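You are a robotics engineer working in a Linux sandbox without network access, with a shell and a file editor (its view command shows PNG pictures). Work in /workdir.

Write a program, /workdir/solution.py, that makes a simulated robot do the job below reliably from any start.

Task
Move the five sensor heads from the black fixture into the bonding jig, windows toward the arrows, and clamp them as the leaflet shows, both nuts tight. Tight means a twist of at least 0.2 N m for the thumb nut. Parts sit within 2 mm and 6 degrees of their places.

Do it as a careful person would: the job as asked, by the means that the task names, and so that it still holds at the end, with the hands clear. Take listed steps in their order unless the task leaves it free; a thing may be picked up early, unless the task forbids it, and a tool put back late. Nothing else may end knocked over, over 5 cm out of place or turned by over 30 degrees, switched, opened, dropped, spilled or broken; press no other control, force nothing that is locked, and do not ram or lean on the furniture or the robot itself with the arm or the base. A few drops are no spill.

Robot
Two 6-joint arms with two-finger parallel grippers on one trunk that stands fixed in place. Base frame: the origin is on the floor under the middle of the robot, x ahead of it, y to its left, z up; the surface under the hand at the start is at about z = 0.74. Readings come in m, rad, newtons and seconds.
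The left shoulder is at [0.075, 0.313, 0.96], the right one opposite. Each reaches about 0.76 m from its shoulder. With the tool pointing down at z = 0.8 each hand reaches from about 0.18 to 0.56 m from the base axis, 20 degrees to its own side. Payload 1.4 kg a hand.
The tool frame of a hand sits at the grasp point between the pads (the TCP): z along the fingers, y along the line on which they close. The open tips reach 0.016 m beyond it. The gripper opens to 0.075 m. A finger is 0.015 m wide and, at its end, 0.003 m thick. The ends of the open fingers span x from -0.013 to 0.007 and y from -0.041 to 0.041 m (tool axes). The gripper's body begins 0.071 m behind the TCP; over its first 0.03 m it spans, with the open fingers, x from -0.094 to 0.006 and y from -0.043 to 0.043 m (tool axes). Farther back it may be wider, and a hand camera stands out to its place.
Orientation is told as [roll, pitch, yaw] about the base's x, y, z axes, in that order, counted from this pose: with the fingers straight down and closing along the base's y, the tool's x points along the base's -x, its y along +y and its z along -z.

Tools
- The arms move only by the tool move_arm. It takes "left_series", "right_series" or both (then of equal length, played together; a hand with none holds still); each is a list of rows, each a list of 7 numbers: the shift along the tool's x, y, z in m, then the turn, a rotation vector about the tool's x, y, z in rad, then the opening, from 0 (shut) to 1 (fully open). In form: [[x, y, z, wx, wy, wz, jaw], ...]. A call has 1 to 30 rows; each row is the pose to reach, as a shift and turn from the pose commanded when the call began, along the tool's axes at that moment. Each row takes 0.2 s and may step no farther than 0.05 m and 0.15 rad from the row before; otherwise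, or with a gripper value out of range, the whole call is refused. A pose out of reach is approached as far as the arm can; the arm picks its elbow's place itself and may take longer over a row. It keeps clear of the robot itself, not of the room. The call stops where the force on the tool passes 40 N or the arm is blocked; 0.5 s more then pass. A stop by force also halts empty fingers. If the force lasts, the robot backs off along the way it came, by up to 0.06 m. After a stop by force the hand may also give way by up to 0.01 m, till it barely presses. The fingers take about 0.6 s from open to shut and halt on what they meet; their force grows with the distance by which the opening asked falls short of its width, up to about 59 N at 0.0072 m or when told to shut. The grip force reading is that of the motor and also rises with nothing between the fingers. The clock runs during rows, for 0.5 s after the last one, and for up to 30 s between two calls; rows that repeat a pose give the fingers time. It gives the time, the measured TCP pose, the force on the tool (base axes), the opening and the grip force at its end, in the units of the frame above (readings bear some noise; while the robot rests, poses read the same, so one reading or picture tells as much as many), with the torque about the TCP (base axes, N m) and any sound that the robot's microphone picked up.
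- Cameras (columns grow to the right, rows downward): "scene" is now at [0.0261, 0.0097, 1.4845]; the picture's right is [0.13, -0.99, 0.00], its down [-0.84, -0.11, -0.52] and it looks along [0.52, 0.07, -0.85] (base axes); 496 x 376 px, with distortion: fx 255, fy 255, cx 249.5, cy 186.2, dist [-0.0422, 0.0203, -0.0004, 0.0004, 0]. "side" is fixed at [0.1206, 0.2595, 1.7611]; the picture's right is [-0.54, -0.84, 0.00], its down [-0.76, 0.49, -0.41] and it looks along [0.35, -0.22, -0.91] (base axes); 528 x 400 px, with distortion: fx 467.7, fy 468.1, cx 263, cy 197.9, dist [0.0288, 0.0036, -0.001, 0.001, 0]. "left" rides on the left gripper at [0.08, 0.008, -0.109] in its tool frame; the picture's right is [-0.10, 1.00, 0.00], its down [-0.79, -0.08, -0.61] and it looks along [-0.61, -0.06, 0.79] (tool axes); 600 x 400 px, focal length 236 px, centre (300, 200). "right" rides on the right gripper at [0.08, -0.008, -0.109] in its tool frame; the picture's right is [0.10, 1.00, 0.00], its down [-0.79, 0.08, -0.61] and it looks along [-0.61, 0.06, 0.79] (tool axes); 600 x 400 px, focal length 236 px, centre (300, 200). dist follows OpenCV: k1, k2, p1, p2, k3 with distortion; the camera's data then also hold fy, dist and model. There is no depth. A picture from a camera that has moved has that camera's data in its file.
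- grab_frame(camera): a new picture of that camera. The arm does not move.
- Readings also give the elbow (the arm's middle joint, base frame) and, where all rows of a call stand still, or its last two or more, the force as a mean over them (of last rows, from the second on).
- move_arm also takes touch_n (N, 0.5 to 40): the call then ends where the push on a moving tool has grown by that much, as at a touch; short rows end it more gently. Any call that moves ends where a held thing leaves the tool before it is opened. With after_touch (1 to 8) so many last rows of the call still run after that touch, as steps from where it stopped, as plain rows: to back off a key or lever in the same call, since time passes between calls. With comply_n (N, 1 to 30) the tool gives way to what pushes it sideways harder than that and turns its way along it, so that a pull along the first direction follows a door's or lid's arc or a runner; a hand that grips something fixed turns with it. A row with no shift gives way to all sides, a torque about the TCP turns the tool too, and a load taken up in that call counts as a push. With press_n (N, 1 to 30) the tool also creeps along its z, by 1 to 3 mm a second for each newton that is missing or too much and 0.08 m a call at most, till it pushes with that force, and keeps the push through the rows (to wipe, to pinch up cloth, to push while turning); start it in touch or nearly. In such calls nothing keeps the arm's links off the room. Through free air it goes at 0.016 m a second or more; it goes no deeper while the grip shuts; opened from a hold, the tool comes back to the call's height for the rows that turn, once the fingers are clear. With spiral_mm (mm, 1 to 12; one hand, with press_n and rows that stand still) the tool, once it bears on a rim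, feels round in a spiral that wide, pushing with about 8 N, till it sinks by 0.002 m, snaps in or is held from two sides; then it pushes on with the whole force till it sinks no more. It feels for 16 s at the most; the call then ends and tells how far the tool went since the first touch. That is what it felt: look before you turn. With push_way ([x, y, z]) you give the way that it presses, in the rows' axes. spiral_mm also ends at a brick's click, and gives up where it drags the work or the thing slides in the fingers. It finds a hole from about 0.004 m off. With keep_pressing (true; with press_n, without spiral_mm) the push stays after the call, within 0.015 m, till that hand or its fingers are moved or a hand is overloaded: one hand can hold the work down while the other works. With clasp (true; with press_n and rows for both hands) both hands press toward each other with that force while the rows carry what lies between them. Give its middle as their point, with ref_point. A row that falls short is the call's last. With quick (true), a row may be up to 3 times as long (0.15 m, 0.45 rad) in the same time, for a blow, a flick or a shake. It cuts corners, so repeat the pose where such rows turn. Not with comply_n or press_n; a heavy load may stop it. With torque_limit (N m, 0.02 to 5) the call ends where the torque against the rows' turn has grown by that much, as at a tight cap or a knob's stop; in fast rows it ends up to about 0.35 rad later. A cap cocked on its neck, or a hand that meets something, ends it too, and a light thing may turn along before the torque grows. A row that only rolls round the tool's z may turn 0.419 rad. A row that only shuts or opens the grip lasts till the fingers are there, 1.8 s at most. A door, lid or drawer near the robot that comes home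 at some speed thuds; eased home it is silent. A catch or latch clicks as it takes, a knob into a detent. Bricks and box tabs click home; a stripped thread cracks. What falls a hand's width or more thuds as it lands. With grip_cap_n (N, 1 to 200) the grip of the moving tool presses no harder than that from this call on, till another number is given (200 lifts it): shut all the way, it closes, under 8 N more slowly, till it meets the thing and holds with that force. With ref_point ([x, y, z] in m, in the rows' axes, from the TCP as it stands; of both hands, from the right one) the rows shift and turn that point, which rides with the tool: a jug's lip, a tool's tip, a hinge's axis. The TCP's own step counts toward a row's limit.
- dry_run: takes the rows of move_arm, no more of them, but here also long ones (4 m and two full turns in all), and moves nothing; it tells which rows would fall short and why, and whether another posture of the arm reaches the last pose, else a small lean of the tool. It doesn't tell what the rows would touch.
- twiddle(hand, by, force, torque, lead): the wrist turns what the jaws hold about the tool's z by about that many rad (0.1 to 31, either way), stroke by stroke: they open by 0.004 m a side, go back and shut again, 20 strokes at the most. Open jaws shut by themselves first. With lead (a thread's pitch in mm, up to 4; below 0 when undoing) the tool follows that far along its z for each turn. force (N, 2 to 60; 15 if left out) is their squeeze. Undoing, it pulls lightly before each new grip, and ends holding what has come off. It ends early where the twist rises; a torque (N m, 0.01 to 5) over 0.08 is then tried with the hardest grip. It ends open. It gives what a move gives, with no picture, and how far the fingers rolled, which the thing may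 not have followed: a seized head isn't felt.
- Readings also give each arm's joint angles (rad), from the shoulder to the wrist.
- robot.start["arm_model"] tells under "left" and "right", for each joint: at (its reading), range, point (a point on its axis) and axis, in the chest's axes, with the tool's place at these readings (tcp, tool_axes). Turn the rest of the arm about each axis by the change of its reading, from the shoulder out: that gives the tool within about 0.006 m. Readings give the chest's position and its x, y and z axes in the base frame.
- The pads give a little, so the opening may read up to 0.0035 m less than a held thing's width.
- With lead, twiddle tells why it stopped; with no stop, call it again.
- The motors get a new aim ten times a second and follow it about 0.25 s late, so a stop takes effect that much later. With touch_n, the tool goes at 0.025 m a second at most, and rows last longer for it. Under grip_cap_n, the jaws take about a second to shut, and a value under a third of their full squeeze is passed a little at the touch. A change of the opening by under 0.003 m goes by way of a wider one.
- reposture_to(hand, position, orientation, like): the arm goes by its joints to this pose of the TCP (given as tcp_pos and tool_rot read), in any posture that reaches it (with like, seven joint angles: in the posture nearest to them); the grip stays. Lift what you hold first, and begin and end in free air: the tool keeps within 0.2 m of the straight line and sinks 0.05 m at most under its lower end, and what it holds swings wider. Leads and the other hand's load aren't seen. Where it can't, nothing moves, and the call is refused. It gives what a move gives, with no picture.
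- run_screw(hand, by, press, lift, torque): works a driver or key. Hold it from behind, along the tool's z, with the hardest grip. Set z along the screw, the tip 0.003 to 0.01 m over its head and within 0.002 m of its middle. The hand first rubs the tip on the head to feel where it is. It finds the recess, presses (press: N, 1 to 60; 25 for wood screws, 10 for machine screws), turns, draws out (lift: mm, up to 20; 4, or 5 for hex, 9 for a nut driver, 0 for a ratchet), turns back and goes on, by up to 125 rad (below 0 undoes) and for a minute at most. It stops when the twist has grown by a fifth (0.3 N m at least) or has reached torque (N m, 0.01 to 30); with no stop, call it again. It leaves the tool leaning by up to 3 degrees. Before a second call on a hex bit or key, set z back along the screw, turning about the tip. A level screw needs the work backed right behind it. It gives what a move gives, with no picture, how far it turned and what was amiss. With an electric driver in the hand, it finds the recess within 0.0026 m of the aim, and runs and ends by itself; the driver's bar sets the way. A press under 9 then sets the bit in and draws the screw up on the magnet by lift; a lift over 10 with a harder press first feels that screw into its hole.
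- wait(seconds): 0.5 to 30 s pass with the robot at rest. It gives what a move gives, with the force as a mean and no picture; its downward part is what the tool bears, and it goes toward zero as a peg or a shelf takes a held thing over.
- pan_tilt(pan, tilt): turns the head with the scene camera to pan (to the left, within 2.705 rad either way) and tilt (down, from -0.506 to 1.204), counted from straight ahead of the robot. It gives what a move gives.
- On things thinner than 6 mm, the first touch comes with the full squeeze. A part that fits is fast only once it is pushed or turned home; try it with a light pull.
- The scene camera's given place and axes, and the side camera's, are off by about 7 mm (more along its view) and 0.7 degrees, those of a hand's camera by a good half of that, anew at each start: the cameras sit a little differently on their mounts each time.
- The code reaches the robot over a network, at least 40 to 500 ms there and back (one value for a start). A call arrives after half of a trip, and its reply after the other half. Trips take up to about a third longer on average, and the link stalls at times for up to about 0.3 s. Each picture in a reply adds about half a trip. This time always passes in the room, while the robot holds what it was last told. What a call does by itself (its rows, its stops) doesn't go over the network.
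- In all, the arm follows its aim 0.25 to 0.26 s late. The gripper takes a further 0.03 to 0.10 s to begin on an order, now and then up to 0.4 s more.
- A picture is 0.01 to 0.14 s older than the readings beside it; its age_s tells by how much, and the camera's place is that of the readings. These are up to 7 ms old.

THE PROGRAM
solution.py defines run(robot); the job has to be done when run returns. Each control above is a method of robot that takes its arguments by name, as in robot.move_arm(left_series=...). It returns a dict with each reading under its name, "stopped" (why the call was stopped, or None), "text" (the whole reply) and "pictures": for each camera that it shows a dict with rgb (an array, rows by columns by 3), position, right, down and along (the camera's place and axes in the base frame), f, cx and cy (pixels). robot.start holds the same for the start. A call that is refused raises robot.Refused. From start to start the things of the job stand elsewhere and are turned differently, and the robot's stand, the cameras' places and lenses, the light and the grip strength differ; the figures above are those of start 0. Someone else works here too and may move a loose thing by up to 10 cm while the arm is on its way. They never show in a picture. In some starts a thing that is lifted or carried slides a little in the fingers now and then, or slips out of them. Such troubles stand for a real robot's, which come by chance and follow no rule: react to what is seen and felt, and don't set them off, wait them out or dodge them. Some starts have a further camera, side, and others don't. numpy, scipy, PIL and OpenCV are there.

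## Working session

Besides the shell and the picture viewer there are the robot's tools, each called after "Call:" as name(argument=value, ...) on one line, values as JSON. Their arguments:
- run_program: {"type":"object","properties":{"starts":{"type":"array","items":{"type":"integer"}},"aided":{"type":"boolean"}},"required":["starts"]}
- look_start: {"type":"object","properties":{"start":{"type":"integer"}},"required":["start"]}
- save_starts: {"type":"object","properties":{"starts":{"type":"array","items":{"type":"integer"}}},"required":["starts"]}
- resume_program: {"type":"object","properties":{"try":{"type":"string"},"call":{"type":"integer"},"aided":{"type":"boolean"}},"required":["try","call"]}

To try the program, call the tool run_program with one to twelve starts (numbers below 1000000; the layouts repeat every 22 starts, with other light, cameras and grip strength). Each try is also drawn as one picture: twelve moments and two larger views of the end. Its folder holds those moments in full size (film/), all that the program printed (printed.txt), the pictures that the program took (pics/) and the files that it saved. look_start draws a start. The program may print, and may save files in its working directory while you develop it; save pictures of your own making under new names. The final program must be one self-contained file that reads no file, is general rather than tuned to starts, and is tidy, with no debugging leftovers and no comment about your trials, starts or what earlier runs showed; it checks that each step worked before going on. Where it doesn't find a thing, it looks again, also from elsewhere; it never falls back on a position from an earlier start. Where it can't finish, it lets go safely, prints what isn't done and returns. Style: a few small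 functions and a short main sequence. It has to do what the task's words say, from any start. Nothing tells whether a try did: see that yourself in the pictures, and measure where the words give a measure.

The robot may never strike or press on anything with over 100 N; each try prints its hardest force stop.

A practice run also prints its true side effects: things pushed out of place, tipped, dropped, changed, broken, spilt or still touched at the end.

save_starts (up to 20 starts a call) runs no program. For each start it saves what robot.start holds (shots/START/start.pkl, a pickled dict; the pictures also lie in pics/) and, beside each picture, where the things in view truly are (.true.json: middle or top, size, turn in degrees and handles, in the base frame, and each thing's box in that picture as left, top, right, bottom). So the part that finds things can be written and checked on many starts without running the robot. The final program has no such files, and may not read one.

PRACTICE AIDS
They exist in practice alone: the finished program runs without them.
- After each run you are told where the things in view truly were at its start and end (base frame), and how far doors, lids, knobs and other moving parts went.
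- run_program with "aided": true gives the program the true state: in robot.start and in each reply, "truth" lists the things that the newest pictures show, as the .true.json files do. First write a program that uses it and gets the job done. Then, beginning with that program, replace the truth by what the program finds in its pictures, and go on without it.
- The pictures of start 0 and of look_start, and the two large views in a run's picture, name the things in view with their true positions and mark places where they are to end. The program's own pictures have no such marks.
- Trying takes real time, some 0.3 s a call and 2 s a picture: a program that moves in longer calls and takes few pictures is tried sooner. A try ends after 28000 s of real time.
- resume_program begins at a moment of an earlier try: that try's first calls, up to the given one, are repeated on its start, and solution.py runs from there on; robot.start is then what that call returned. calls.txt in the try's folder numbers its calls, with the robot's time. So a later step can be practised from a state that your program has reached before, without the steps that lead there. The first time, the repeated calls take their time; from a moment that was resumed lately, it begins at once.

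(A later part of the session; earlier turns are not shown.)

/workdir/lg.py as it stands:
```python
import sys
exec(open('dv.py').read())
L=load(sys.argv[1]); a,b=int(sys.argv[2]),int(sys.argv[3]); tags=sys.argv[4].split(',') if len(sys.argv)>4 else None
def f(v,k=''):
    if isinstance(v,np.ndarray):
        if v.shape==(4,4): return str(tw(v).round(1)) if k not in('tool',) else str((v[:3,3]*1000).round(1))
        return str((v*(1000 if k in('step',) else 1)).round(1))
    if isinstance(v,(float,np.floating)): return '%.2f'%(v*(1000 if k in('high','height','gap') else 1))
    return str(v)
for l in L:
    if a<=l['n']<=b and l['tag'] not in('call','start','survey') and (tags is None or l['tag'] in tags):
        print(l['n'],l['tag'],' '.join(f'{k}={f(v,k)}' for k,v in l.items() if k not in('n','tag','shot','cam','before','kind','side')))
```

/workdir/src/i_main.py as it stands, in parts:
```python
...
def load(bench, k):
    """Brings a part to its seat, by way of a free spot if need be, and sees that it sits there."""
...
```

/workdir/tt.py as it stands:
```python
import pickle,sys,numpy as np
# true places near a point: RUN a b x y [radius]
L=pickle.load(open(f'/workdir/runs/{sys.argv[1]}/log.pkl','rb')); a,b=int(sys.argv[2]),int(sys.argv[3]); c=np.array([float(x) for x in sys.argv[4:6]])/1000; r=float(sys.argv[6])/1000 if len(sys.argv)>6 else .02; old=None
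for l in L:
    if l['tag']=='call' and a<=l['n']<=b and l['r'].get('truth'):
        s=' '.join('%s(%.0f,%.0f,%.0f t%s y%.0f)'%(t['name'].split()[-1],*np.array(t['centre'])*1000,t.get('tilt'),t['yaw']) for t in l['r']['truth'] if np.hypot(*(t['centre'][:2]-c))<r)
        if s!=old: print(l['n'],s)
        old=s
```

```bash
cd /workdir; python3 - <<'E'
import pickle,glob,numpy as np
for run in sorted(glob.glob('runs/036_start*')):
    L=pickle.load(open(run+'/log.pkl','rb')); calls=[l for l in L if l['tag']=='call']; out=[]
    for i,l in enumerate(calls):
        if l['r'].get('stopped') and 'held' in l['r']['stopped']:
            s=[k for k in l['args'] if k.endswith('_series')][0]; side=s[:-7]
            print(run[5:],l['n'],[(round(c['args'][s][-1][6]*75,1),round(c['r'][side+'_finger_gap']*1000,1),c['r'][side+'_finger_force']) for c in calls[i-3:i+1] if s in c['args']])
            txt=l['r']['stopped']
print(txt)
L=pickle.load(open('runs/036_start44/log.pkl','rb'))
for j,l in enumerate(L):
    if l['tag']=='contact':
        cs=[c for c in L[j:j+6] if c['tag']=='call'][:4]; s=[k for k in cs[0]['args'] if k.endswith('_series')][0]; side=s[:-7]
        print(l['n'],[(round(c['args'][s][-1][6]*75,1),round(c['r'][side+'_finger_gap']*1000,1),c['r'][side+'_finger_force']) for c in cs if s in c['args']])
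E
python3 lg.py 036_start64 670 720 plan,trouble,contact,joint,seated,depth,shut,locate | cut -c1-170; python3 tt.py 036_start64 680 720 500 50 10 | cut -c1-150
```

```text
036_start46 95 [(8.5, 11.8, 32.5), (11.7, 12.3, 16.3), (24.0, 12.6, 3.6)]
036_start46 338 [(8.5, 11.8, 30.5), (8.5, 11.8, 30.9), (11.7, 12.3, 16.4), (22.0, 12.6, 6.1)]
036_start52 230 [(8.5, 12.0, 29.6), (11.7, 12.2, 5.3), (14.9, 12.6, 2.8)]
036_start52 577 [(8.5, 12.0, 31.2), (8.5, 12.0, 31.0), (11.7, 12.4, 13.7), (14.9, 12.6, 5.3)]
036_start60 150 [(8.5, 11.8, 35.6), (11.7, 12.2, 14.9), (24.3, 13.1, 0.1)]
036_start60 191 [(8.5, 11.8, 34.6), (8.5, 11.8, 34.5), (11.7, 12.2, 15.4), (22.1, 12.5, 5.6)]
036_start60 240 [(8.5, 11.8, 34.6), (8.5, 11.8, 34.2), (11.7, 12.3, 15.9), (22.2, 12.6, 5.7)]
036_start62 237 [(8.5, 11.8, 31.3), (11.7, 12.0, 29.4), (24.1, 12.7, 5.1)]
036_start62 512 [(8.5, 11.8, 31.2), (8.5, 11.8, 31.0), (11.7, 12.6, 16.2), (23.2, 12.7, 3.2)]
stopped in row 3 (left hand): the held thing left the tool; the commanded pose is now the measured one
115 [(11.7, 11.8, 55.5), (24.4, 24.5, 0.2), (24.4, 24.5, 0.1), (24.4, 24.5, 0.1)]
159 [(11.7, 12.5, 4.8), (24.3, 24.5, 0.0), (24.3, 24.5, 0.0), (24.3, 24.5, 0.1)]
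198 [(11.7, 12.6, 5.3), (24.2, 24.6, 0.0), (24.2, 24.6, 0.0), (75.0, 74.6, 0.0)]
235 [(11.7, 11.8, 58.8), (24.1, 23.9, 0.1), (24.1, 23.9, 0.0), (24.1, 23.9, 0.1)]
278 [(11.7, 11.8, 59.1), (23.9, 24.4, 0.1), (23.9, 24.4, 0.0), (75.0, 75.0, 0.0)]
316 [(16.7, 17.6, 5.6), (29.8, 29.5, 0.0), (29.8, 29.5, 0.0), (75.0, 75.0, 0.0)]
362 [(16.7, 17.6, 6.4), (19.9, 19.7, 0.0), (30.0, 29.7, 0.0), (30.0, 29.7, 0.1)]
397 [(16.7, 17.6, 7.2), (19.9, 19.7, 0.0), (30.2, 29.7, 0.1), (30.2, 29.7, 0.0)]
441 [(16.7, 16.9, 59.3), (19.9, 19.9, 0.0), (30.3, 30.0, 0.0), (30.3, 30.0, 0.1)]
483 [(16.7, 16.9, 59.4), (19.9, 19.9, 0.1), (30.4, 30.0, 0.1), (30.4, 30.0, 0.1)]
551 [(12.2, 17.2, 36.0), (15.4, 17.5, 19.6), (18.6, 18.1, 0.1), (31.5, 31.1, 0.0)]
595 [(21.8, 23.9, 19.1), (25.0, 25.1, 0.2), (33.8, 34.2, 0.1), (33.8, 34.2, 0.0)]
640 [(21.8, 24.1, 18.7), (25.0, 25.3, 0.1), (35.4, 35.4, 0.0), (35.4, 35.4, 0.0)]
682 contact high=-1.46 miss=[-0.   0.1 -1.5  0.2  0.4 -0.2] aim=(0, 0)
689 locate T=[  0.3  -2.9  20.8  -0.    0.  -90.2] share=0.79
691 locate T=[  0.3   0.3  20.8   0.   -0.  -90.2] share=0.78
691 joint T=[ -0.6  -0.5  21.5  -3.4   3.2 -90.3] share=0.73
691 seated what=clamp bar miss=[-0.6 -0.5  0.7] turn=-0.32 tilt=4.18
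691 trouble why=MISPLACED 10 [-0.57 -0.54  0.74] -0 t4
697 locate T=[  0.1  -2.1  21.5  -0.    0.  -90.3] share=0.78
699 locate T=[  0.1   0.5  21.   -0.   -0.  -90.3] share=0.74
699 joint T=[ -0.5  -0.6  21.5  -3.2   3.2 -90.2] share=0.73
699 plan what=clamp bar at=[ -0.5  -0.6  21.5  -3.2   3.2 -90.2] arm=left grip=y0 l25 r0 a-36 to=[  0.    0.   20.8  -0.   -0.  -90. ] cost=1.68
702 locate T=[  0.5   6.2  21.4  -0.   -0.  -90.1] share=0.67
705 locate T=[  0.4   1.   21.   -0.   -0.  -90.1] share=0.71
708 locate T=[  0.4  -0.3  20.9   0.    0.  -90.1] share=0.71
711 locate T=[  0.4  -0.4  20.9   0.   -0.  -90.2] share=0.71
715 locate T=[  0.5   0.4  20.9  -0.   -0.  -90.1] share=0.65
715 depth high=-4.74 miss=[-1.1  0.  -4.7 -3.4 -2.1  0.4]
716 shut gap=24.60 force=58.90
716 trouble why=the fingers did not shut on the clamp bar
680 pad(500,50,767 t0 y0) head(500,50,761 t0 y0) bar(499,51,792 t1 y-90)
681 pad(500,50,767 t0 y0) head(500,50,761 t0 y0) bar(500,50,779 t0 y-90)
```

```bash
cd /workdir; python3 lg.py 036_start52 28 215 early,plan,trouble,depth,shut,held | cut -c1-190; python3 tt.py 036_start52 28 200 640 133 40 | cut -c1-100
```

```text
38 early what=clamp bar at=[ 82.  133.6 -12.    0.    0.   87.2] now=12.22 later=12.22
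38 plan what=clamp bar at=[ 82.  133.6 -12.    0.    0.   87.2] arm=left grip=y0 l25 r16 a-36 to=[-190.   40.  -12.    0.    0.  -70.] cost=12.22
51 depth high=4.87 miss=[ 1.5 -6.   2.9  1.6 -0.3 -0.2]
60 depth high=3.25 miss=[ 0.6 -5.4  1.6  2.1 -0.6  0.3]
72 depth high=2.96 miss=[ 0.6 -5.4  1.2  2.1 -0.4 -0.5]
84 depth high=1.82 miss=[-0.2 -4.8  0.4  2.3 -0.6 -0.6]
85 shut gap=9.00 force=0.10
85 trouble why=the fingers did not shut on the clamp bar
92 early what=clamp bar at=[ 92.6 132.9 -12.    0.    0.   82.6] now=19.53 later=19.53
92 plan what=clamp bar at=[ 92.6 132.9 -12.    0.    0.   82.6] arm=right grip=y0 l50 r-24 a-54 to=[-190.   40.  -12.    0.    0.   70.] cost=19.53
102 depth high=0.08 miss=[-0.6  0.3  0.6  0.1 -0.2 -0.3]
103 shut gap=8.80 force=0.30
103 trouble why=the fingers did not shut on the clamp bar
109 early what=clamp bar at=[ 99.  133.  -12.    0.    0.   82.3] now=20.82 later=20.82
109 plan what=clamp bar at=[ 99.  133.  -12.    0.    0.   82.3] arm=right grip=y0 l50 r-24 a-54 to=[-190.   40.  -12.    0.    0.   70.] cost=20.82
120 depth high=0.07 miss=[ 0.6  0.1 -0.7 -0.3 -0.6  0.1]
121 shut gap=9.60 force=0.50
121 trouble why=the fingers did not shut on the clamp bar
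127 early what=clamp bar at=[104.3 132.7 -12.    0.    0.   84.3] now=30.00 later=30.00
132 early what=pressure pad at=[ 156.4 -119.6  -12.     0.     0.    -0.1] now=7.16 later=7.16
132 plan what=pressure pad at=[ 156.4 -119.6  -12.     0.     0.    -0.1] arm=right grip=y0 l45 r8 a0 to=[-190.    0.  -12.    0.    0.   45.] cost=7.16
139 depth high=-1.80 miss=[-1.8  0.4 -0.7  0.1 -0.5  0.2]
140 shut gap=17.20 force=30.80
140 held miss=[ 0.3 -1.9 -0.   0.2 -0.1  0.2] fixed=False
149 early what=thumb nut at=[ 165.4 -216.   -12.     0.     0.   178.7] now=5.53 later=5.53
149 plan what=thumb nut at=[ 165.4 -216.   -12.     0.     0.   178.7] arm=right grip=y0 l45 r0 a2 to=[-220.   80.  -12.    0.    0.   60.] cost=5.53
159 depth high=0.88 miss=[ 1.9  0.1 -0.6  0.8 -1.7 -0.8]
160 shut gap=23.60 force=51.10
160 held miss=[ 2.9 -0.4  0.3  0.8 -1.6 -0.7] fixed=False
175 plan what=sensor head at=[ 19.5 207.5  22.3  -0.   -0.  -90.5] arm=left grip=y0 l20 r8 a0 to=[-160.  -40.  -12.    0.    0.   45.] cost=1.76
185 depth high=0.65 miss=[ 0.6 -0.4  0.5 -0.5 -0.3  0.3]
186 shut gap=12.00 force=31.30
186 held miss=[ 0.6 -0.2  0.7 -0.5 -0.3  0.3] fixed=True
200 plan what=sensor head at=[-158.7  -41.   -12.     0.     0.    47.1] arm=right grip=y0 l25 r0 a0 to=[  0.  -72.    3.8   0.    0.    0. ] cost=0.27
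208 depth high=-0.10 miss=[ 1.1 -0.4 -0.6 -0.7  0.2 -2.7]
209 shut gap=12.00 force=30.30
209 held miss=[ 1.4 -0.2 -0.3 -0.8  0.2 -2.6] fixed=True
28 bar(632,133,745 t0 y-93)
50 bar(633,133,745 t0 y-93)
59 bar(634,133,745 t0 y-94)
73 bar(635,133,745 t0 y-94)
85 bar(643,133,745 t0 y-97)
103 bar(649,133,745 t0 y-98)
121 bar(654,133,745 t0 y-96)
```

```bash
cd /workdir && wc -l src/*.py && cat src/h_handle.py
```

```text
   70 src/a_geom.py
  259 src/b_vision.py
  277 src/c_arm.py
   47 src/d_cal.py
  128 src/e_survey.py
  119 src/f_plan.py
   69 src/g_bench.py
  333 src/h_handle.py
  133 src/i_main.py
 1435 total
# ---------------------------------------------------------------- looking closely

LEANING = 8.5 * DEG


def settled(T):
    """A part's pose, set upright unless it clearly leans."""
    return T if tilt(T) > LEANING else flat(*T[:3, 3], heading(T))


def level_under(T):
    """The height of what a part rests on; one that leans stands on an edge."""
    return T[2, 3] - 7 * MM * np.sin(tilt(T))


def locate(arm, picture, thing, span, turns=(0,), doubt=None):
    """Finds a part in a hand's picture, near where it lay and at that level; tells whether it is there.
    Where it fits poorly, the part may have come to lean, or to lie flat again."""
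    kind, level = thing.kind, level_under(thing.pose)
    doubt = np.array(doubt or (span / 4 / MM, span / 4 / MM, .1 if arm.fixed else .6))
    loose = 2 if tilt(thing.pose) > LEANING else .05
    guesses = [settled(thing.pose) @ pose(turn=turn * EZ) for turn in turns]
    T, share = picture.find(kind, guesses, span, spread(doubt, np.array([loose, loose, 10])))
    if share < kind.likeness + .22 and kind is not BAR:
        middle = pose(kind.size * EZ / 2)
        guesses = [flat(*T[:2, 3], 0, heading(T)) @ middle @ pose(turn=(x, y, 0)) @ inv(middle)
                   for x, y in [(0, 0), *circle(13 * DEG, n=7)]]
        guesses = [pose((level - level_under(X)) * EZ) @ X for X in guesses]
        other, better = picture.find(kind, guesses, .005, spread(doubt + (1, 1, 0), np.array([5, 5, 10])))
        note('leaning', kind=kind.name, flat=share, better=better, tilt=tilt(other) / DEG)
        if better > max(share, kind.likeness) + .15 and max(tilt(other), tilt(T)) > LEANING:
            T, share = other, better
    note('locate', kind=kind.name, T=T, before=thing.pose, share=share, cam=picture.camera)
    if share > kind.likeness:
        lift = pose((level - level_under(T)) * EZ)
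        thing.pose, thing.rough, arm.fix = settled(lift @ T), False, lift @ arm.fix
    return share > kind.likeness


def inspect(bench, thing):
    """Takes a close look at a part and its neighbours."""
    arm, place = bench.nearest(thing), thing.pose[:3, 3].copy()
    bench.park(but=arm)
    arm.travel(viewpoint(arm, place, 0, .1, .19, .2), jaw=OPEN)
    near = [thing, *(other for other in bench.loose if other is not thing and norm(other.pose[:3, 3] - place) < .045)]
    picture = bench.look(arm, *near)
    for other in near:
        locate(arm, picture, other, .016, other.kind.headings)
    if thing.rough:
        raise Trouble(f"the {thing.kind.name} is not where it was")
    shift = pose((place - thing.pose[:3, 3]) * (not arm.fixed))
    for other in near:
        other.pose = other.pose if other.rough else shift @ other.pose


def examine(bench, arm, thing):
    """Finds a part on the jig from two sides, which tells its height and its tilt too."""
    kind, mark, pictures, A, b = thing.kind, thing.kind.size * EZ * .9, [], [], []
    bench.park(but=arm)
    for turn, lean in (-.6, .1), (.6, .4), (0, .3), (-.8, .5):
        arm.travel(viewpoint(arm, thing.pose[:3, 3], turn, lean, .15, .2), jaw=OPEN)
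        picture = bench.look(arm, thing)
        if arm.fixed and (locate(arm, picture, thing, .004) or locate(arm, picture, thing, .014, kind.headings)):
            pictures.append(picture)
            ray = apply(thing.pose, mark) - picture.camera[:3, 3]
            A.append(np.cross(ray / norm(ray), np.eye(3)))
            b.append(A[-1] @ picture.camera[:3, 3])
        if len(pictures) == 2:
            T = pose(np.linalg.lstsq(np.vstack(A), np.concatenate(b))[0] - apply(thing.pose, mark)) @ thing.pose
            T, matched = picture.fit(kind.edges, T, spread(2, 5), (3, 2, 1.5, 1.5), pose(mark), others=pictures[:1])
            note('joint', T=T, share=matched.mean())
            if matched.mean() > kind.likeness:
                thing.pose = T
                return
            del pictures[0], A[0], b[0]
    raise Trouble(f"the {kind.name} is not to be seen on the jig")


def in_hand(arm, picture):
    """Where the held part is, and the line of sight to it. A picture hardly tells its distance, so that is kept."""
    kind, T, eye = arm.held.kind, arm.tool @ arm.hold, picture.camera[:3, 3]
    sight = apply(T, kind.size * EZ / 2) - eye
    ray = sight / norm(sight)
    if kind is BAR:
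        seen, share = picture.find(kind, [T], .008, spread(np.array([3, 1, 2]), np.array([.5, 3, 1])))
    else:
        side = np.cross(arm.tool[:3, 1], ray) / norm(np.cross(arm.tool[:3, 1], ray))
        about = inv(T) @ pose(eye + sight, Rotation.from_matrix(np.c_[side, np.cross(ray, side), ray]).as_rotvec())
        seen, share = picture.find(kind, [T], .008, spread(np.array([2, 1, .02]), np.array([.5, 1.2, .5])), about)
    note('inhand', kind=kind.name, T=seen, before=T, share=share, cam=picture.camera, moved=tw(inv(T) @ seen))
    if share < .5:
        raise Trouble(f"the {kind.name} is not to be seen between the fingers")
    return seen, ray


# ---------------------------------------------------------------- picking and placing

RISE = 10 * MM


def line_up(arm, aim, tolerance, rise):
    """Nudges a hand, about rise above the pose that aim tells after each look, until its shoulder alone
    can lower it to there."""
    for leeway in 1, 1.2, 1.5, 1.8, 2.1, 2.5, 3, 4, 6:
        goal, about = aim()
        if arm.tool[2, 3] - goal[2, 3] < rise - 6 * MM:
            arm.lift(goal[2, 3] + rise - arm.tool[2, 3])
        step, off = arm.correction(goal, tolerance, about)
        note('line', off=off, step=step, height=arm.tool[2, 3] - goal[2, 3])
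        if off < leeway:
            return goal
        arm.nudge(step)
    raise Trouble(f"the {arm.side} hand does not come to its aim")


def above(arm, T, height):
    """The pose from which the shoulder alone lowers the tool by height to T."""
    return arm.fix @ arm.model(arm.swing(arm.joints(T), T[2, 3] + height))[0]


def come_beside(bench, arm, thing, grip):
    """Brings the open fingers down on both sides of a part."""
    def sight():
        found = locate(arm, bench.look(arm, thing), thing, .012, doubt=(1.5, 1.5, .2) if arm.fixed else None)
        if kind is NUT:
            thing.pose = thing.pose @ pose(turn=heading(inv(thing.pose) @ arm.tool @ inv(grip.take)) * EZ)
        return found

    def aim():
        if not sight():
            raise Trouble(f"the {kind.name} is not where it was")
        return thing.pose @ grip.take, pose(PINCH)

    def height():
        if not sight() and grip.lean < 45 * DEG:
            raise Trouble(f"the {kind.name} is not between the fingers")
        note('depth', high=(arm.tool - thing.pose @ grip.take)[2, 3], miss=tw(inv(arm.tool) @ thing.pose @ grip.take))
        return (arm.tool - thing.pose @ grip.take)[2, 3]

    kind, rise = thing.kind, thing.kind.size[2] - grip.height + 8 * MM
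    lowest = -1.4 * MM if kind is HEAD else -5 * MM
    bench.park(but=arm)
    arm.travel(above(arm, thing.pose @ grip.take, rise), jaw=grip.opening(arm, thing.pose @ grip.take))
    for _ in range(5):
        arm.sink_to(line_up(arm, aim, spread(np.array([1.2, 1, 1.2]), np.array([3, 4, 2.5])), rise)[2, 3])
        high = height()
        for k in range(3):
            if high < lowest:
                arm.sink(high, arm.command if k else None)
                high = height()
        if lowest < high < 1.9 * MM:
            return
        arm.lift(rise - high)
    raise Trouble(f"the fingers do not come down beside the {kind.name}")


def pick(bench, thing, move):
    """Takes a part up and learns how it sits in the hand."""
    arm, grip, kind, thing.pose = move.arm, move.grip, thing.kind, move.source
    come_beside(bench, arm, thing, grip)
    arm.set_gap(grip.width - kind.squeeze)
    note('shut', gap=arm.gap, force=arm.robot.last[arm.side + '_finger_force'])
    if not -2.5 * MM < arm.gap - grip.width < 1 * MM:
        raise Trouble(f"the fingers did not shut on the {kind.name}")
    miss = twist(inv(arm.tool @ pose(PINCH)) @ thing.pose @ grip.take @ pose(PINCH))
    arm.held, arm.grip = thing, grip
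    arm.hold = pose(PINCH) @ pose(miss[:3] * (1, 0, 1), miss[4] * EY) @ pose(-PINCH) @ inv(grip.keep)
    note('held', miss=miss / spread(1, 1), fixed=arm.fixed)
    arm.lift(.014)


def release(arm):
    """Lets the held part go, easing the squeeze off first so that it does not spring from its seat."""
    for gap in *np.arange(arm.jaw, arm.gap + 3 * MM, 3.2 * MM)[1:], arm.grip.opening(arm, arm.tool):
        arm.set_gap(gap)
    arm.held = None
    arm.lift(.016)


def hover(arm, T, height=None):
    """Carries the held part to a little above T."""
    arm.travel(above(arm, T @ inv(arm.hold), RISE + 3 * MM), height or arm.grip.carry)


def put_down(arm, T):
    """Sets the held part down on the table."""
    hover(arm, T)
    arm.bear((arm.tool - T @ inv(arm.hold))[2, 3])
    arm.held.pose, arm.held.rough = arm.tool @ arm.hold, True
    release(arm)


def lower(bench, arm, T, tolerance, beyond):
    """Lines the held part up with T and lowers it to there, and lightly on; tells where it has come to rest."""
    def aim():
        seen = in_hand(arm, bench.look(arm))[0]
        return T @ inv(seen) @ arm.tool, inv(arm.tool) @ seen

    if norm((arm.tool @ arm.hold - T)[:2, 3]) > .02:
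        hover(arm, T, .05)
    goal = line_up(arm, aim, tolerance, RISE)
    arm.bear(arm.tool[2, 3] - goal[2, 3] + beyond)
    return in_hand(arm, bench.look(arm))


def gauging_spot(bench, arm, entry):
    """Where the held part can be rested on the jig beside its seat. A pad goes on the plate, lest it tip its head."""
    spots = [pose((x, 0, -entry[2, 3])) @ entry for x in (-.036, .036) if arm.held.kind is PAD]
    spot = easiest(arm, arm.grip, spots, arm.grip.keep, bench.solids(arm.held), np.inf)[1]
    return pose(4.5 * MM * EY) @ entry if spot is None else spot


def gauge(bench, arm, spot):
    """Rests the held part on a spot whose known height tells the part's distance from the camera."""
    for _ in range(3):
        T, ray = lower(bench, arm, spot, spread(np.array([1.5, 1.5 if spot[2, 3] < MM else 1, 1]), 3), 0)
        high = (T[2, 3] + apply(T, arm.held.kind.corners)[:, 2].min()) / 2 - spot[2, 3]
        note('gauge', high=high, miss=tw(inv(spot) @ T))
        if high > 5 * MM:
            break
        arm.hold = inv(arm.tool) @ pose(-ray * high / ray[2]) @ T
        arm.lift(RISE)
        if abs(high) < 2 * MM:
            return
    raise Trouble(f"the {arm.held.kind.name} does not come to rest on the jig")


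def insert(bench, arm, seat):
    """Sets the held part into its seat, trying a little to each side where it lands on the rim."""
    kind, odd = arm.held.kind, 0
    entry, turn = pose(kind.entry * EZ) @ seat, {BAR: (2, 1, .25), NUT: (1.5, 1.5, 20)}.get(kind, (3, 3, 1))
    offsets = [(0, 0), (-.7, 0), (.7, 0), (0, .7), (0, -.7), (-1.3, 0), (1.3, 0)]
    spot = entry if kind is BAR else gauging_spot(bench, arm, entry)
    hover(arm, spot)
    for k in range(12):
        if k % 6 == 0 and kind is not BAR:
            gauge(bench, arm, spot)
        aim = pose(np.r_[offsets[0], 0] * MM) @ entry
        T = lower(bench, arm, aim, spread(np.array([.4, .4, 1]), np.array(turn)), min(kind.entry, 3 * MM))[0]
        if kind is BAR and apply(T, kind.corners[::2])[:, 2].max() < entry[2, 3] - 3 * MM:
            arm.slide(pose(-3 * MM * EZ) @ seat @ inv(T) @ arm.tool, 3 * MM)
            T = in_hand(arm, bench.look(arm))[0]
        high = T[2, 3] - seat[2, 3]
        note('contact', high=high, miss=tw(inv(seat) @ T), aim=offsets[0])
        if -3 * MM < high < min(kind.entry * .5, 3 * MM) and norm(T[:2, 3] - seat[:2, 3]) < 2.5 * MM:
            arm.held.pose = flat(*seat[:3, 3], heading(seat))
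            return release(arm)
        if norm(T[:2, 3] - aim[:2, 3]) < .6 * MM:
            offsets.append(offsets.pop(0))
        arm.lift(kind.entry + RISE - high)
        odd += kind is PAD and not -3 * MM < high < kind.entry + 1.3 * MM
        if odd > 1:
            break
    raise Trouble(f"the {kind.name} does not go into its seat")


def let_go(bench, arm):
    """Frees a hand after a step has failed; what it still holds goes to a free spot."""
    if arm.held and abs(arm.gap - arm.grip.width) < 3 * MM and arm.jaw < arm.gap - MM:
        kind, solids = arm.held.kind, bench.solids(arm.held)
        spots = [T for spot in itertools.islice(free_spots(bench, arm.held), 24) for T in kind.alike(spot)]
        spot = easiest(arm, arm.grip, spots, arm.grip.keep, solids, np.inf)[1]
        if spot is None:
            raise Trouble(f"there is no room for the {kind.name}")
        put_down(arm, spot)
    elif arm.jaw < arm.gap - MM and arm.tool[2, 3] < .08:
        arm.set_gap(arm.gap + 9 * MM)
    arm.held = None


# ---------------------------------------------------------------- turning the nuts

BAR_TOP = 31.5 * MM
SLIPPING, TIGHT, JAMMED = .38, .52, .8


def stroke(arm, nut):
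    """A grip for turning a nut, and the headings of the longest clockwise stroke that the arm has room for."""
    x, y = nut.pose[:2, 3] - arm.root[:2, 3]
    for half, lean in itertools.product(np.arange(1.5, .2, -.25), (20, 25, 30, 35)):
        grip, yaws = Grip(NUT, 0, lean * DEG, 0, 2 * MM, 0), np.arctan2(y, x) + np.arange(half, -half - .01, -.125)
        if all((arm.room(flat(*nut.pose[:3, 3], yaw) @ grip.keep) > (.15, .15, .2, .15, .15, .15)).all() for yaw in yaws):
            return grip, yaws
    raise Trouble("the thumb nut is out of reach")


def follow_nut(bench, arm, nut, stud):
    """Finds how far down its stud a nut has come."""
    picture = bench.look(arm, nut)
    if not locate(arm, picture, nut, .006):
        raise Trouble("the thumb nut is not to be seen on its stud")
    ray = apply(nut.pose, .012 * EZ) - picture.camera[:3, 3]
    nut.pose = flat(*stud, nut.pose[2, 3] + ray[2] * (stud - nut.pose[:2, 3]) @ ray[:2] / (ray[:2] @ ray[:2]))


def turn_nut(arm, path, down):
    """Grips a nut and takes the tool along a path, in short parts once the nut is down on the bar.
    Tells whether the twist rose enough, or rose until the fingers slipped."""
    arm.set_gap(0)
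    peak, rows = 0, 2 if down else 12
    for k in range(1, len(path), rows):
        arm.follow([arm.joints(T) for T in path[k:k + rows]])
        note('twist', torque=arm.torque, gap=arm.gap, lag=(arm.command - arm.q) * 1000)
        if arm.torque > (TIGHT if down else JAMMED) or down and peak > max(arm.torque, SLIPPING):
            return True
        peak = max(peak, arm.torque)
    return False


def turn_down(bench, nut, tight):
    """Turns a nut down its stud, stroke by stroke, until it nearly meets the bar or until it is tight on it."""
    arm, stud = bench.nearest(nut), np.array([0, np.sign(nut.pose[1, 3]) * STUDS[1] * MM])
    examine(bench, arm, nut)
    grip, yaws = stroke(arm, nut)
    nut.pose, lead = flat(*stud, nut.pose[2, 3], yaws[0]), np.zeros(3)
    come_beside(bench, arm, nut, grip)
    follow_nut(bench, arm, nut, stud)
    for _ in range(int(70 / np.ptp(yaws))):
        path = [flat(*nut.pose[:3, 3] - 1.5 * MM * EZ, yaw) @ grip.keep for yaw in yaws]
        done = not tight and nut.pose[2, 3] < BAR_TOP + .9 * MM or turn_nut(arm, path, nut.pose[2, 3] < BAR_TOP + 1.7 * MM)
        arm.set_gap(grip.width + 11 * MM)
        if done:
            break
        arm.follow([arm.joints(pose(lead + 1.5 * MM * EZ) @ T) for T in path[-2::-1]])
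        follow_nut(bench, arm, nut, stud)
        miss = (flat(*nut.pose[:3, 3], yaws[0]) @ grip.keep - arm.tool)[:3, 3]
        lead = np.clip(lead + .7 * miss, -6 * MM, 6 * MM)
        note('stroke', z=nut.pose[2, 3] * 1000, miss=miss * 1000, fixed=arm.fixed)
    arm.lift(.018)
    examine(bench, arm, nut)
    note('tight', T=nut.pose, done=done, tight=tight)
    if not done or nut.pose[2, 3] > BAR_TOP + 1.6 * MM:
        raise Trouble("the thumb nut does not come down on the bar")
```

```bash
cd /workdir && cat src/i_main.py src/g_bench.py
```

```text
# ---------------------------------------------------------------- the job

SEATS = [*((HEAD, flat(0, y * MM, 3.85 * MM)) for y in POCKETS), *((PAD, flat(0, y * MM, 9.8 * MM)) for y in POCKETS),
         (BAR, flat(0, 0, 20.8 * MM, np.pi / 2)), *((NUT, flat(0, y * MM, 38 * MM)) for y in STUDS)]
BAR_SEAT, NUT_SEATS = 10, (11, 12)


def bring_forward(bench):
    """While the jig is empty, moves to its front what is hard to reach behind it: the bar, and far parts."""
    bench.survey()
    behind = [thing for thing in bench.loose if thing.kind is not HEAD and thing.pose[0, 3] > .08]
    for thing in sorted(behind, key=lambda thing: thing.kind is not BAR):
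        inspect(bench, thing)
        spots, solids = list(itertools.islice(free_spots(bench, thing), 8)), bench.solids(thing)
        load = block(26, 240, 0, 46) if thing.kind is NUT else block(26, 170, 0, 21)
        now, later = (Move(bench.arms, thing.kind, thing.pose, spots, solids + more) for more in ([], [solid(load * MM)]))
        note('early', what=thing.kind.name, at=thing.pose, now=now.cost, later=later.cost)
        if now.arm and (thing.kind is BAR or later.cost > min(now.cost + .5, 4)):
            note('plan', move=now, thing=thing)
            pick(bench, thing, now)
            put_down(now.arm, now.target)


def choose(bench, kind, seat):
    """The handiest part of a kind that can be taken, and its next move."""
    bench.survey()
    alike = [thing for thing in bench.loose if thing.kind is kind or {thing.kind, kind} == {PAD, NUT}]
    alike.sort(key=lambda thing: (thing.kind is not kind, norm(thing.pose[:2, 3] - seat[:2, 3] + (.1, 0))))
    trouble = Trouble(f"no {kind.name} is to be seen")
    for thing in [thing for thing in bench.strays if thing.kind is kind] + alike:
        try:
            if thing in bench.strays:
                bench.strays.remove(thing)
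                examine(bench, bench.nearest(thing), thing)
            else:
                thing.kind = kind
                inspect(bench, thing)
            return thing, plan(bench, thing, seat)
        except Trouble as why:
            note('skip', why=str(why))
            trouble = why
    raise trouble


def check(bench, k):
    """Looks whether the part in a seat sits right; if not, the seat counts as empty again."""
    (kind, seat), thing = SEATS[k], bench.seated.pop(k)
    bench.strays.append(thing)
    examine(bench, bench.nearest(thing), thing)
    miss, turn = (thing.pose - seat)[:3, 3], wrapped(heading(thing.pose) - heading(seat), 2 * np.pi / len(kind.turns))
    misses = norm(miss[:2]) / MM, miss[2] / MM, abs(turn) / DEG, tilt(thing.pose) / DEG
    note('seated', what=kind.name, miss=miss * 1000, turn=turn / DEG, tilt=misses[3])
    if np.less(misses, {BAR: (4, 1.5, 2, 2), NUT: (4, 3, 180, 8)}.get(kind, (1.7, .9, 4.5, 4))).all():
        bench.seated[k] = bench.strays.pop()
    note('trouble' if k not in bench.seated else 'fine', why=f'MISPLACED {k} {miss * 1000} {turn / DEG:.0f} t{misses[3]:.0f}')


def review(bench):
    """Checks the heads and pads that nothing lies on."""
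    for k, thing in list(bench.seated.items()):
        over = apply(thing.pose, (thing.kind.size[2] + 3 * MM) * EZ)
        if k < BAR_SEAT and all(outside(solid(other.body()), over) > 2 * MM for other in bench.on_jig):
            check(bench, k)


def load(bench, k):
    """Brings a part to its seat, by way of a free spot if need be, and sees that it sits there."""
    kind, seat = SEATS[k]
    thing, move = choose(bench, kind, seat)
    note('plan', move=move, thing=thing)
    pick(bench, thing, move)
    if move.target[2, 3] < 0:
        return put_down(move.arm, move.target)
    head = (bench.seated[k - 5].pose - seat)[:2, 3] if kind is PAD else np.zeros(2)
    insert(bench, move.arm, flat(*.7 * head, 0) @ move.target)
    bench.seated[k] = thing
    check(bench, k)


def attempt(bench, step, *args):
    """Frees the hands and takes a step; tells whether it worked."""
    try:
        for arm in bench.arms:
            let_go(bench, arm)
        step(bench, *args)
        note('mark', bench=bench)
        return True
    except (Trouble, bench.robot.Refused) as trouble:
        note('trouble', why=str(trouble)[:90])
        return False


def persist(bench, step, *args):
    return any(attempt(bench, step, *args) for _ in range(5))


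def fill(bench, count):
    """Loads parts until the first count seats are taken; after a mishap it checks those already in the jig."""
    failures = np.zeros(count)
    while empty := [k for k in range(count) if k not in bench.seated]:
        failures[empty[0]] += 1
        if failures.max() > 9:
            raise Trouble(f"no {SEATS[empty[0]][0].name} comes to its seat")
        if not attempt(bench, load, empty[0]):
            persist(bench, review)


def clamp(bench):
    """Runs one nut down to the bar, so that the bar stays level; then tightens the other, and the first."""
    first, second = (bench.seated[k] for k in NUT_SEATS)
    for nut, tight in (first, False), (second, True), (first, True):
        if not persist(bench, turn_down, nut, tight):
            raise Trouble("a thumb nut is not tight")


def run(robot):
    bench = None
    try:
        bench = Bench(robot)
        persist(bench, bring_forward)
        for _ in range(3):
            fill(bench, BAR_SEAT)
            if persist(bench, review) and len(bench.seated) >= BAR_SEAT:
                break
        fill(bench, len(SEATS))
        clamp(bench)
        print("Done: five sensor heads are clamped in the jig, and both nuts are tight.")
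    except (Trouble, robot.Refused) as trouble:
        missing = [kind.name for k, (kind, _) in enumerate(SEATS) if not bench or k not in bench.seated]
        counts = "".join(f"{missing.count(name)} x {name} not in place; " for name in dict.fromkeys(missing))
        print(f"Not done ({trouble}): {counts}the nuts are not both tight.")
    if bench:
        persist(bench, Bench.park)
# ---------------------------------------------------------------- the bench

class Bench:
    """The two arms and all that is known about the table."""

    def __init__(self, robot):
        self.robot, self.seated, self.loose, self.strays = robot, {}, [], []
        self.arms = [Arm(robot, side) for side in ("left", "right")]
        self.park()
        for pan, tilt in (0, 1.0), (0, .85), (.3, 1.0), (-.3, 1.0):
            robot.pan_tilt(pan=pan, tilt=tilt)
            shot = robot.grab_frame(camera="scene")["pictures"]["scene"]
            jig = find_jig(Picture(shot, inv(flat(.5, 0, .74 - TABLE)) @ camera_pose(shot)))
            if jig is not None:
                break
        else:
            raise Trouble("the jig is not to be seen")
        world = inv(flat(.5, 0, .74 - TABLE) @ jig)
        self.camera = world @ camera_pose(shot)
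        self.scenery = Scenery(TopView(Picture(shot, self.camera)))
        for arm in self.arms:
            arm.root = flat(*(world @ flat(0, 0, .74 - TABLE))[:2, 3], TABLE - .74, heading(world)) @ arm.base
            calibrate(arm)
            arm.park()

    @property
    def on_jig(self):
        return [*self.seated.values(), *self.strays]

    def park(self, but=None):
        for arm in self.arms:
            if arm is not but:
                arm.park()

    def nearest(self, thing):
        return min(self.arms, key=lambda arm: norm(arm.root[:2, 3] - thing.pose[:2, 3]))

    def survey(self):
        """Finds the loose parts with the scene camera."""
        self.park()
        view = TopView(Picture(self.robot.grab_frame(camera="scene")["pictures"]["scene"], self.camera))
        self.loose = [thing for thing in self.scenery.parts(view) if not self.in_jig(thing)]
        note('survey', loose=[(t.kind.name, t.pose) for t in self.loose])

    def in_jig(self, thing):
        eye = self.camera[:3, 3]
        middle = apply(thing.pose, thing.kind.size * EZ * .6)
        return any(hidden(solid(other.body()), eye, middle[None], 2 * MM)[0] for other in self.on_jig)

    def solids(self, but):
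        scenery = self.scenery
        things = [thing.body() for thing in self.on_jig + self.loose if thing is not but]
        return [solid(body) for body in scenery.blocks + scenery.rims + scenery.leaflet + things]

    def look(self, arm, *at):
        """A picture by a hand's camera, of some things; where it shows the jig, that tells where the tool is."""
        arm.fix, shot = np.eye(4), arm.grab()
        others = [thing.body() for thing in self.on_jig + self.loose if thing not in (*at, arm.held)]
        fixture = self.scenery.blocks[len(JIG_BLOCKS):][:1]
        held = [apply(arm.tool @ arm.hold, arm.held.kind.corners)] if arm.held else []
        jig, matched = arm.picture(shot, others + held + fixture).fit(JIG_EDGES, np.eye(4), spread(1.5, .5), about=arm.tool)
        arm.fixed = matched.mean() > .6 and matched.sum() > 60
        if arm.fixed:
            tool = inv(jig) @ arm.tool
            if matched.sum() > 200:
                arm.learn(tool)
            arm.fix = tool @ inv(arm.tool)
        note('look', side=arm.side, tool=arm.tool, cam=arm.tool @ arm.mount, gap=arm.gap, fixed=arm.fixed, share=matched.mean(), count=matched.sum())
        return arm.picture(shot, others)
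```

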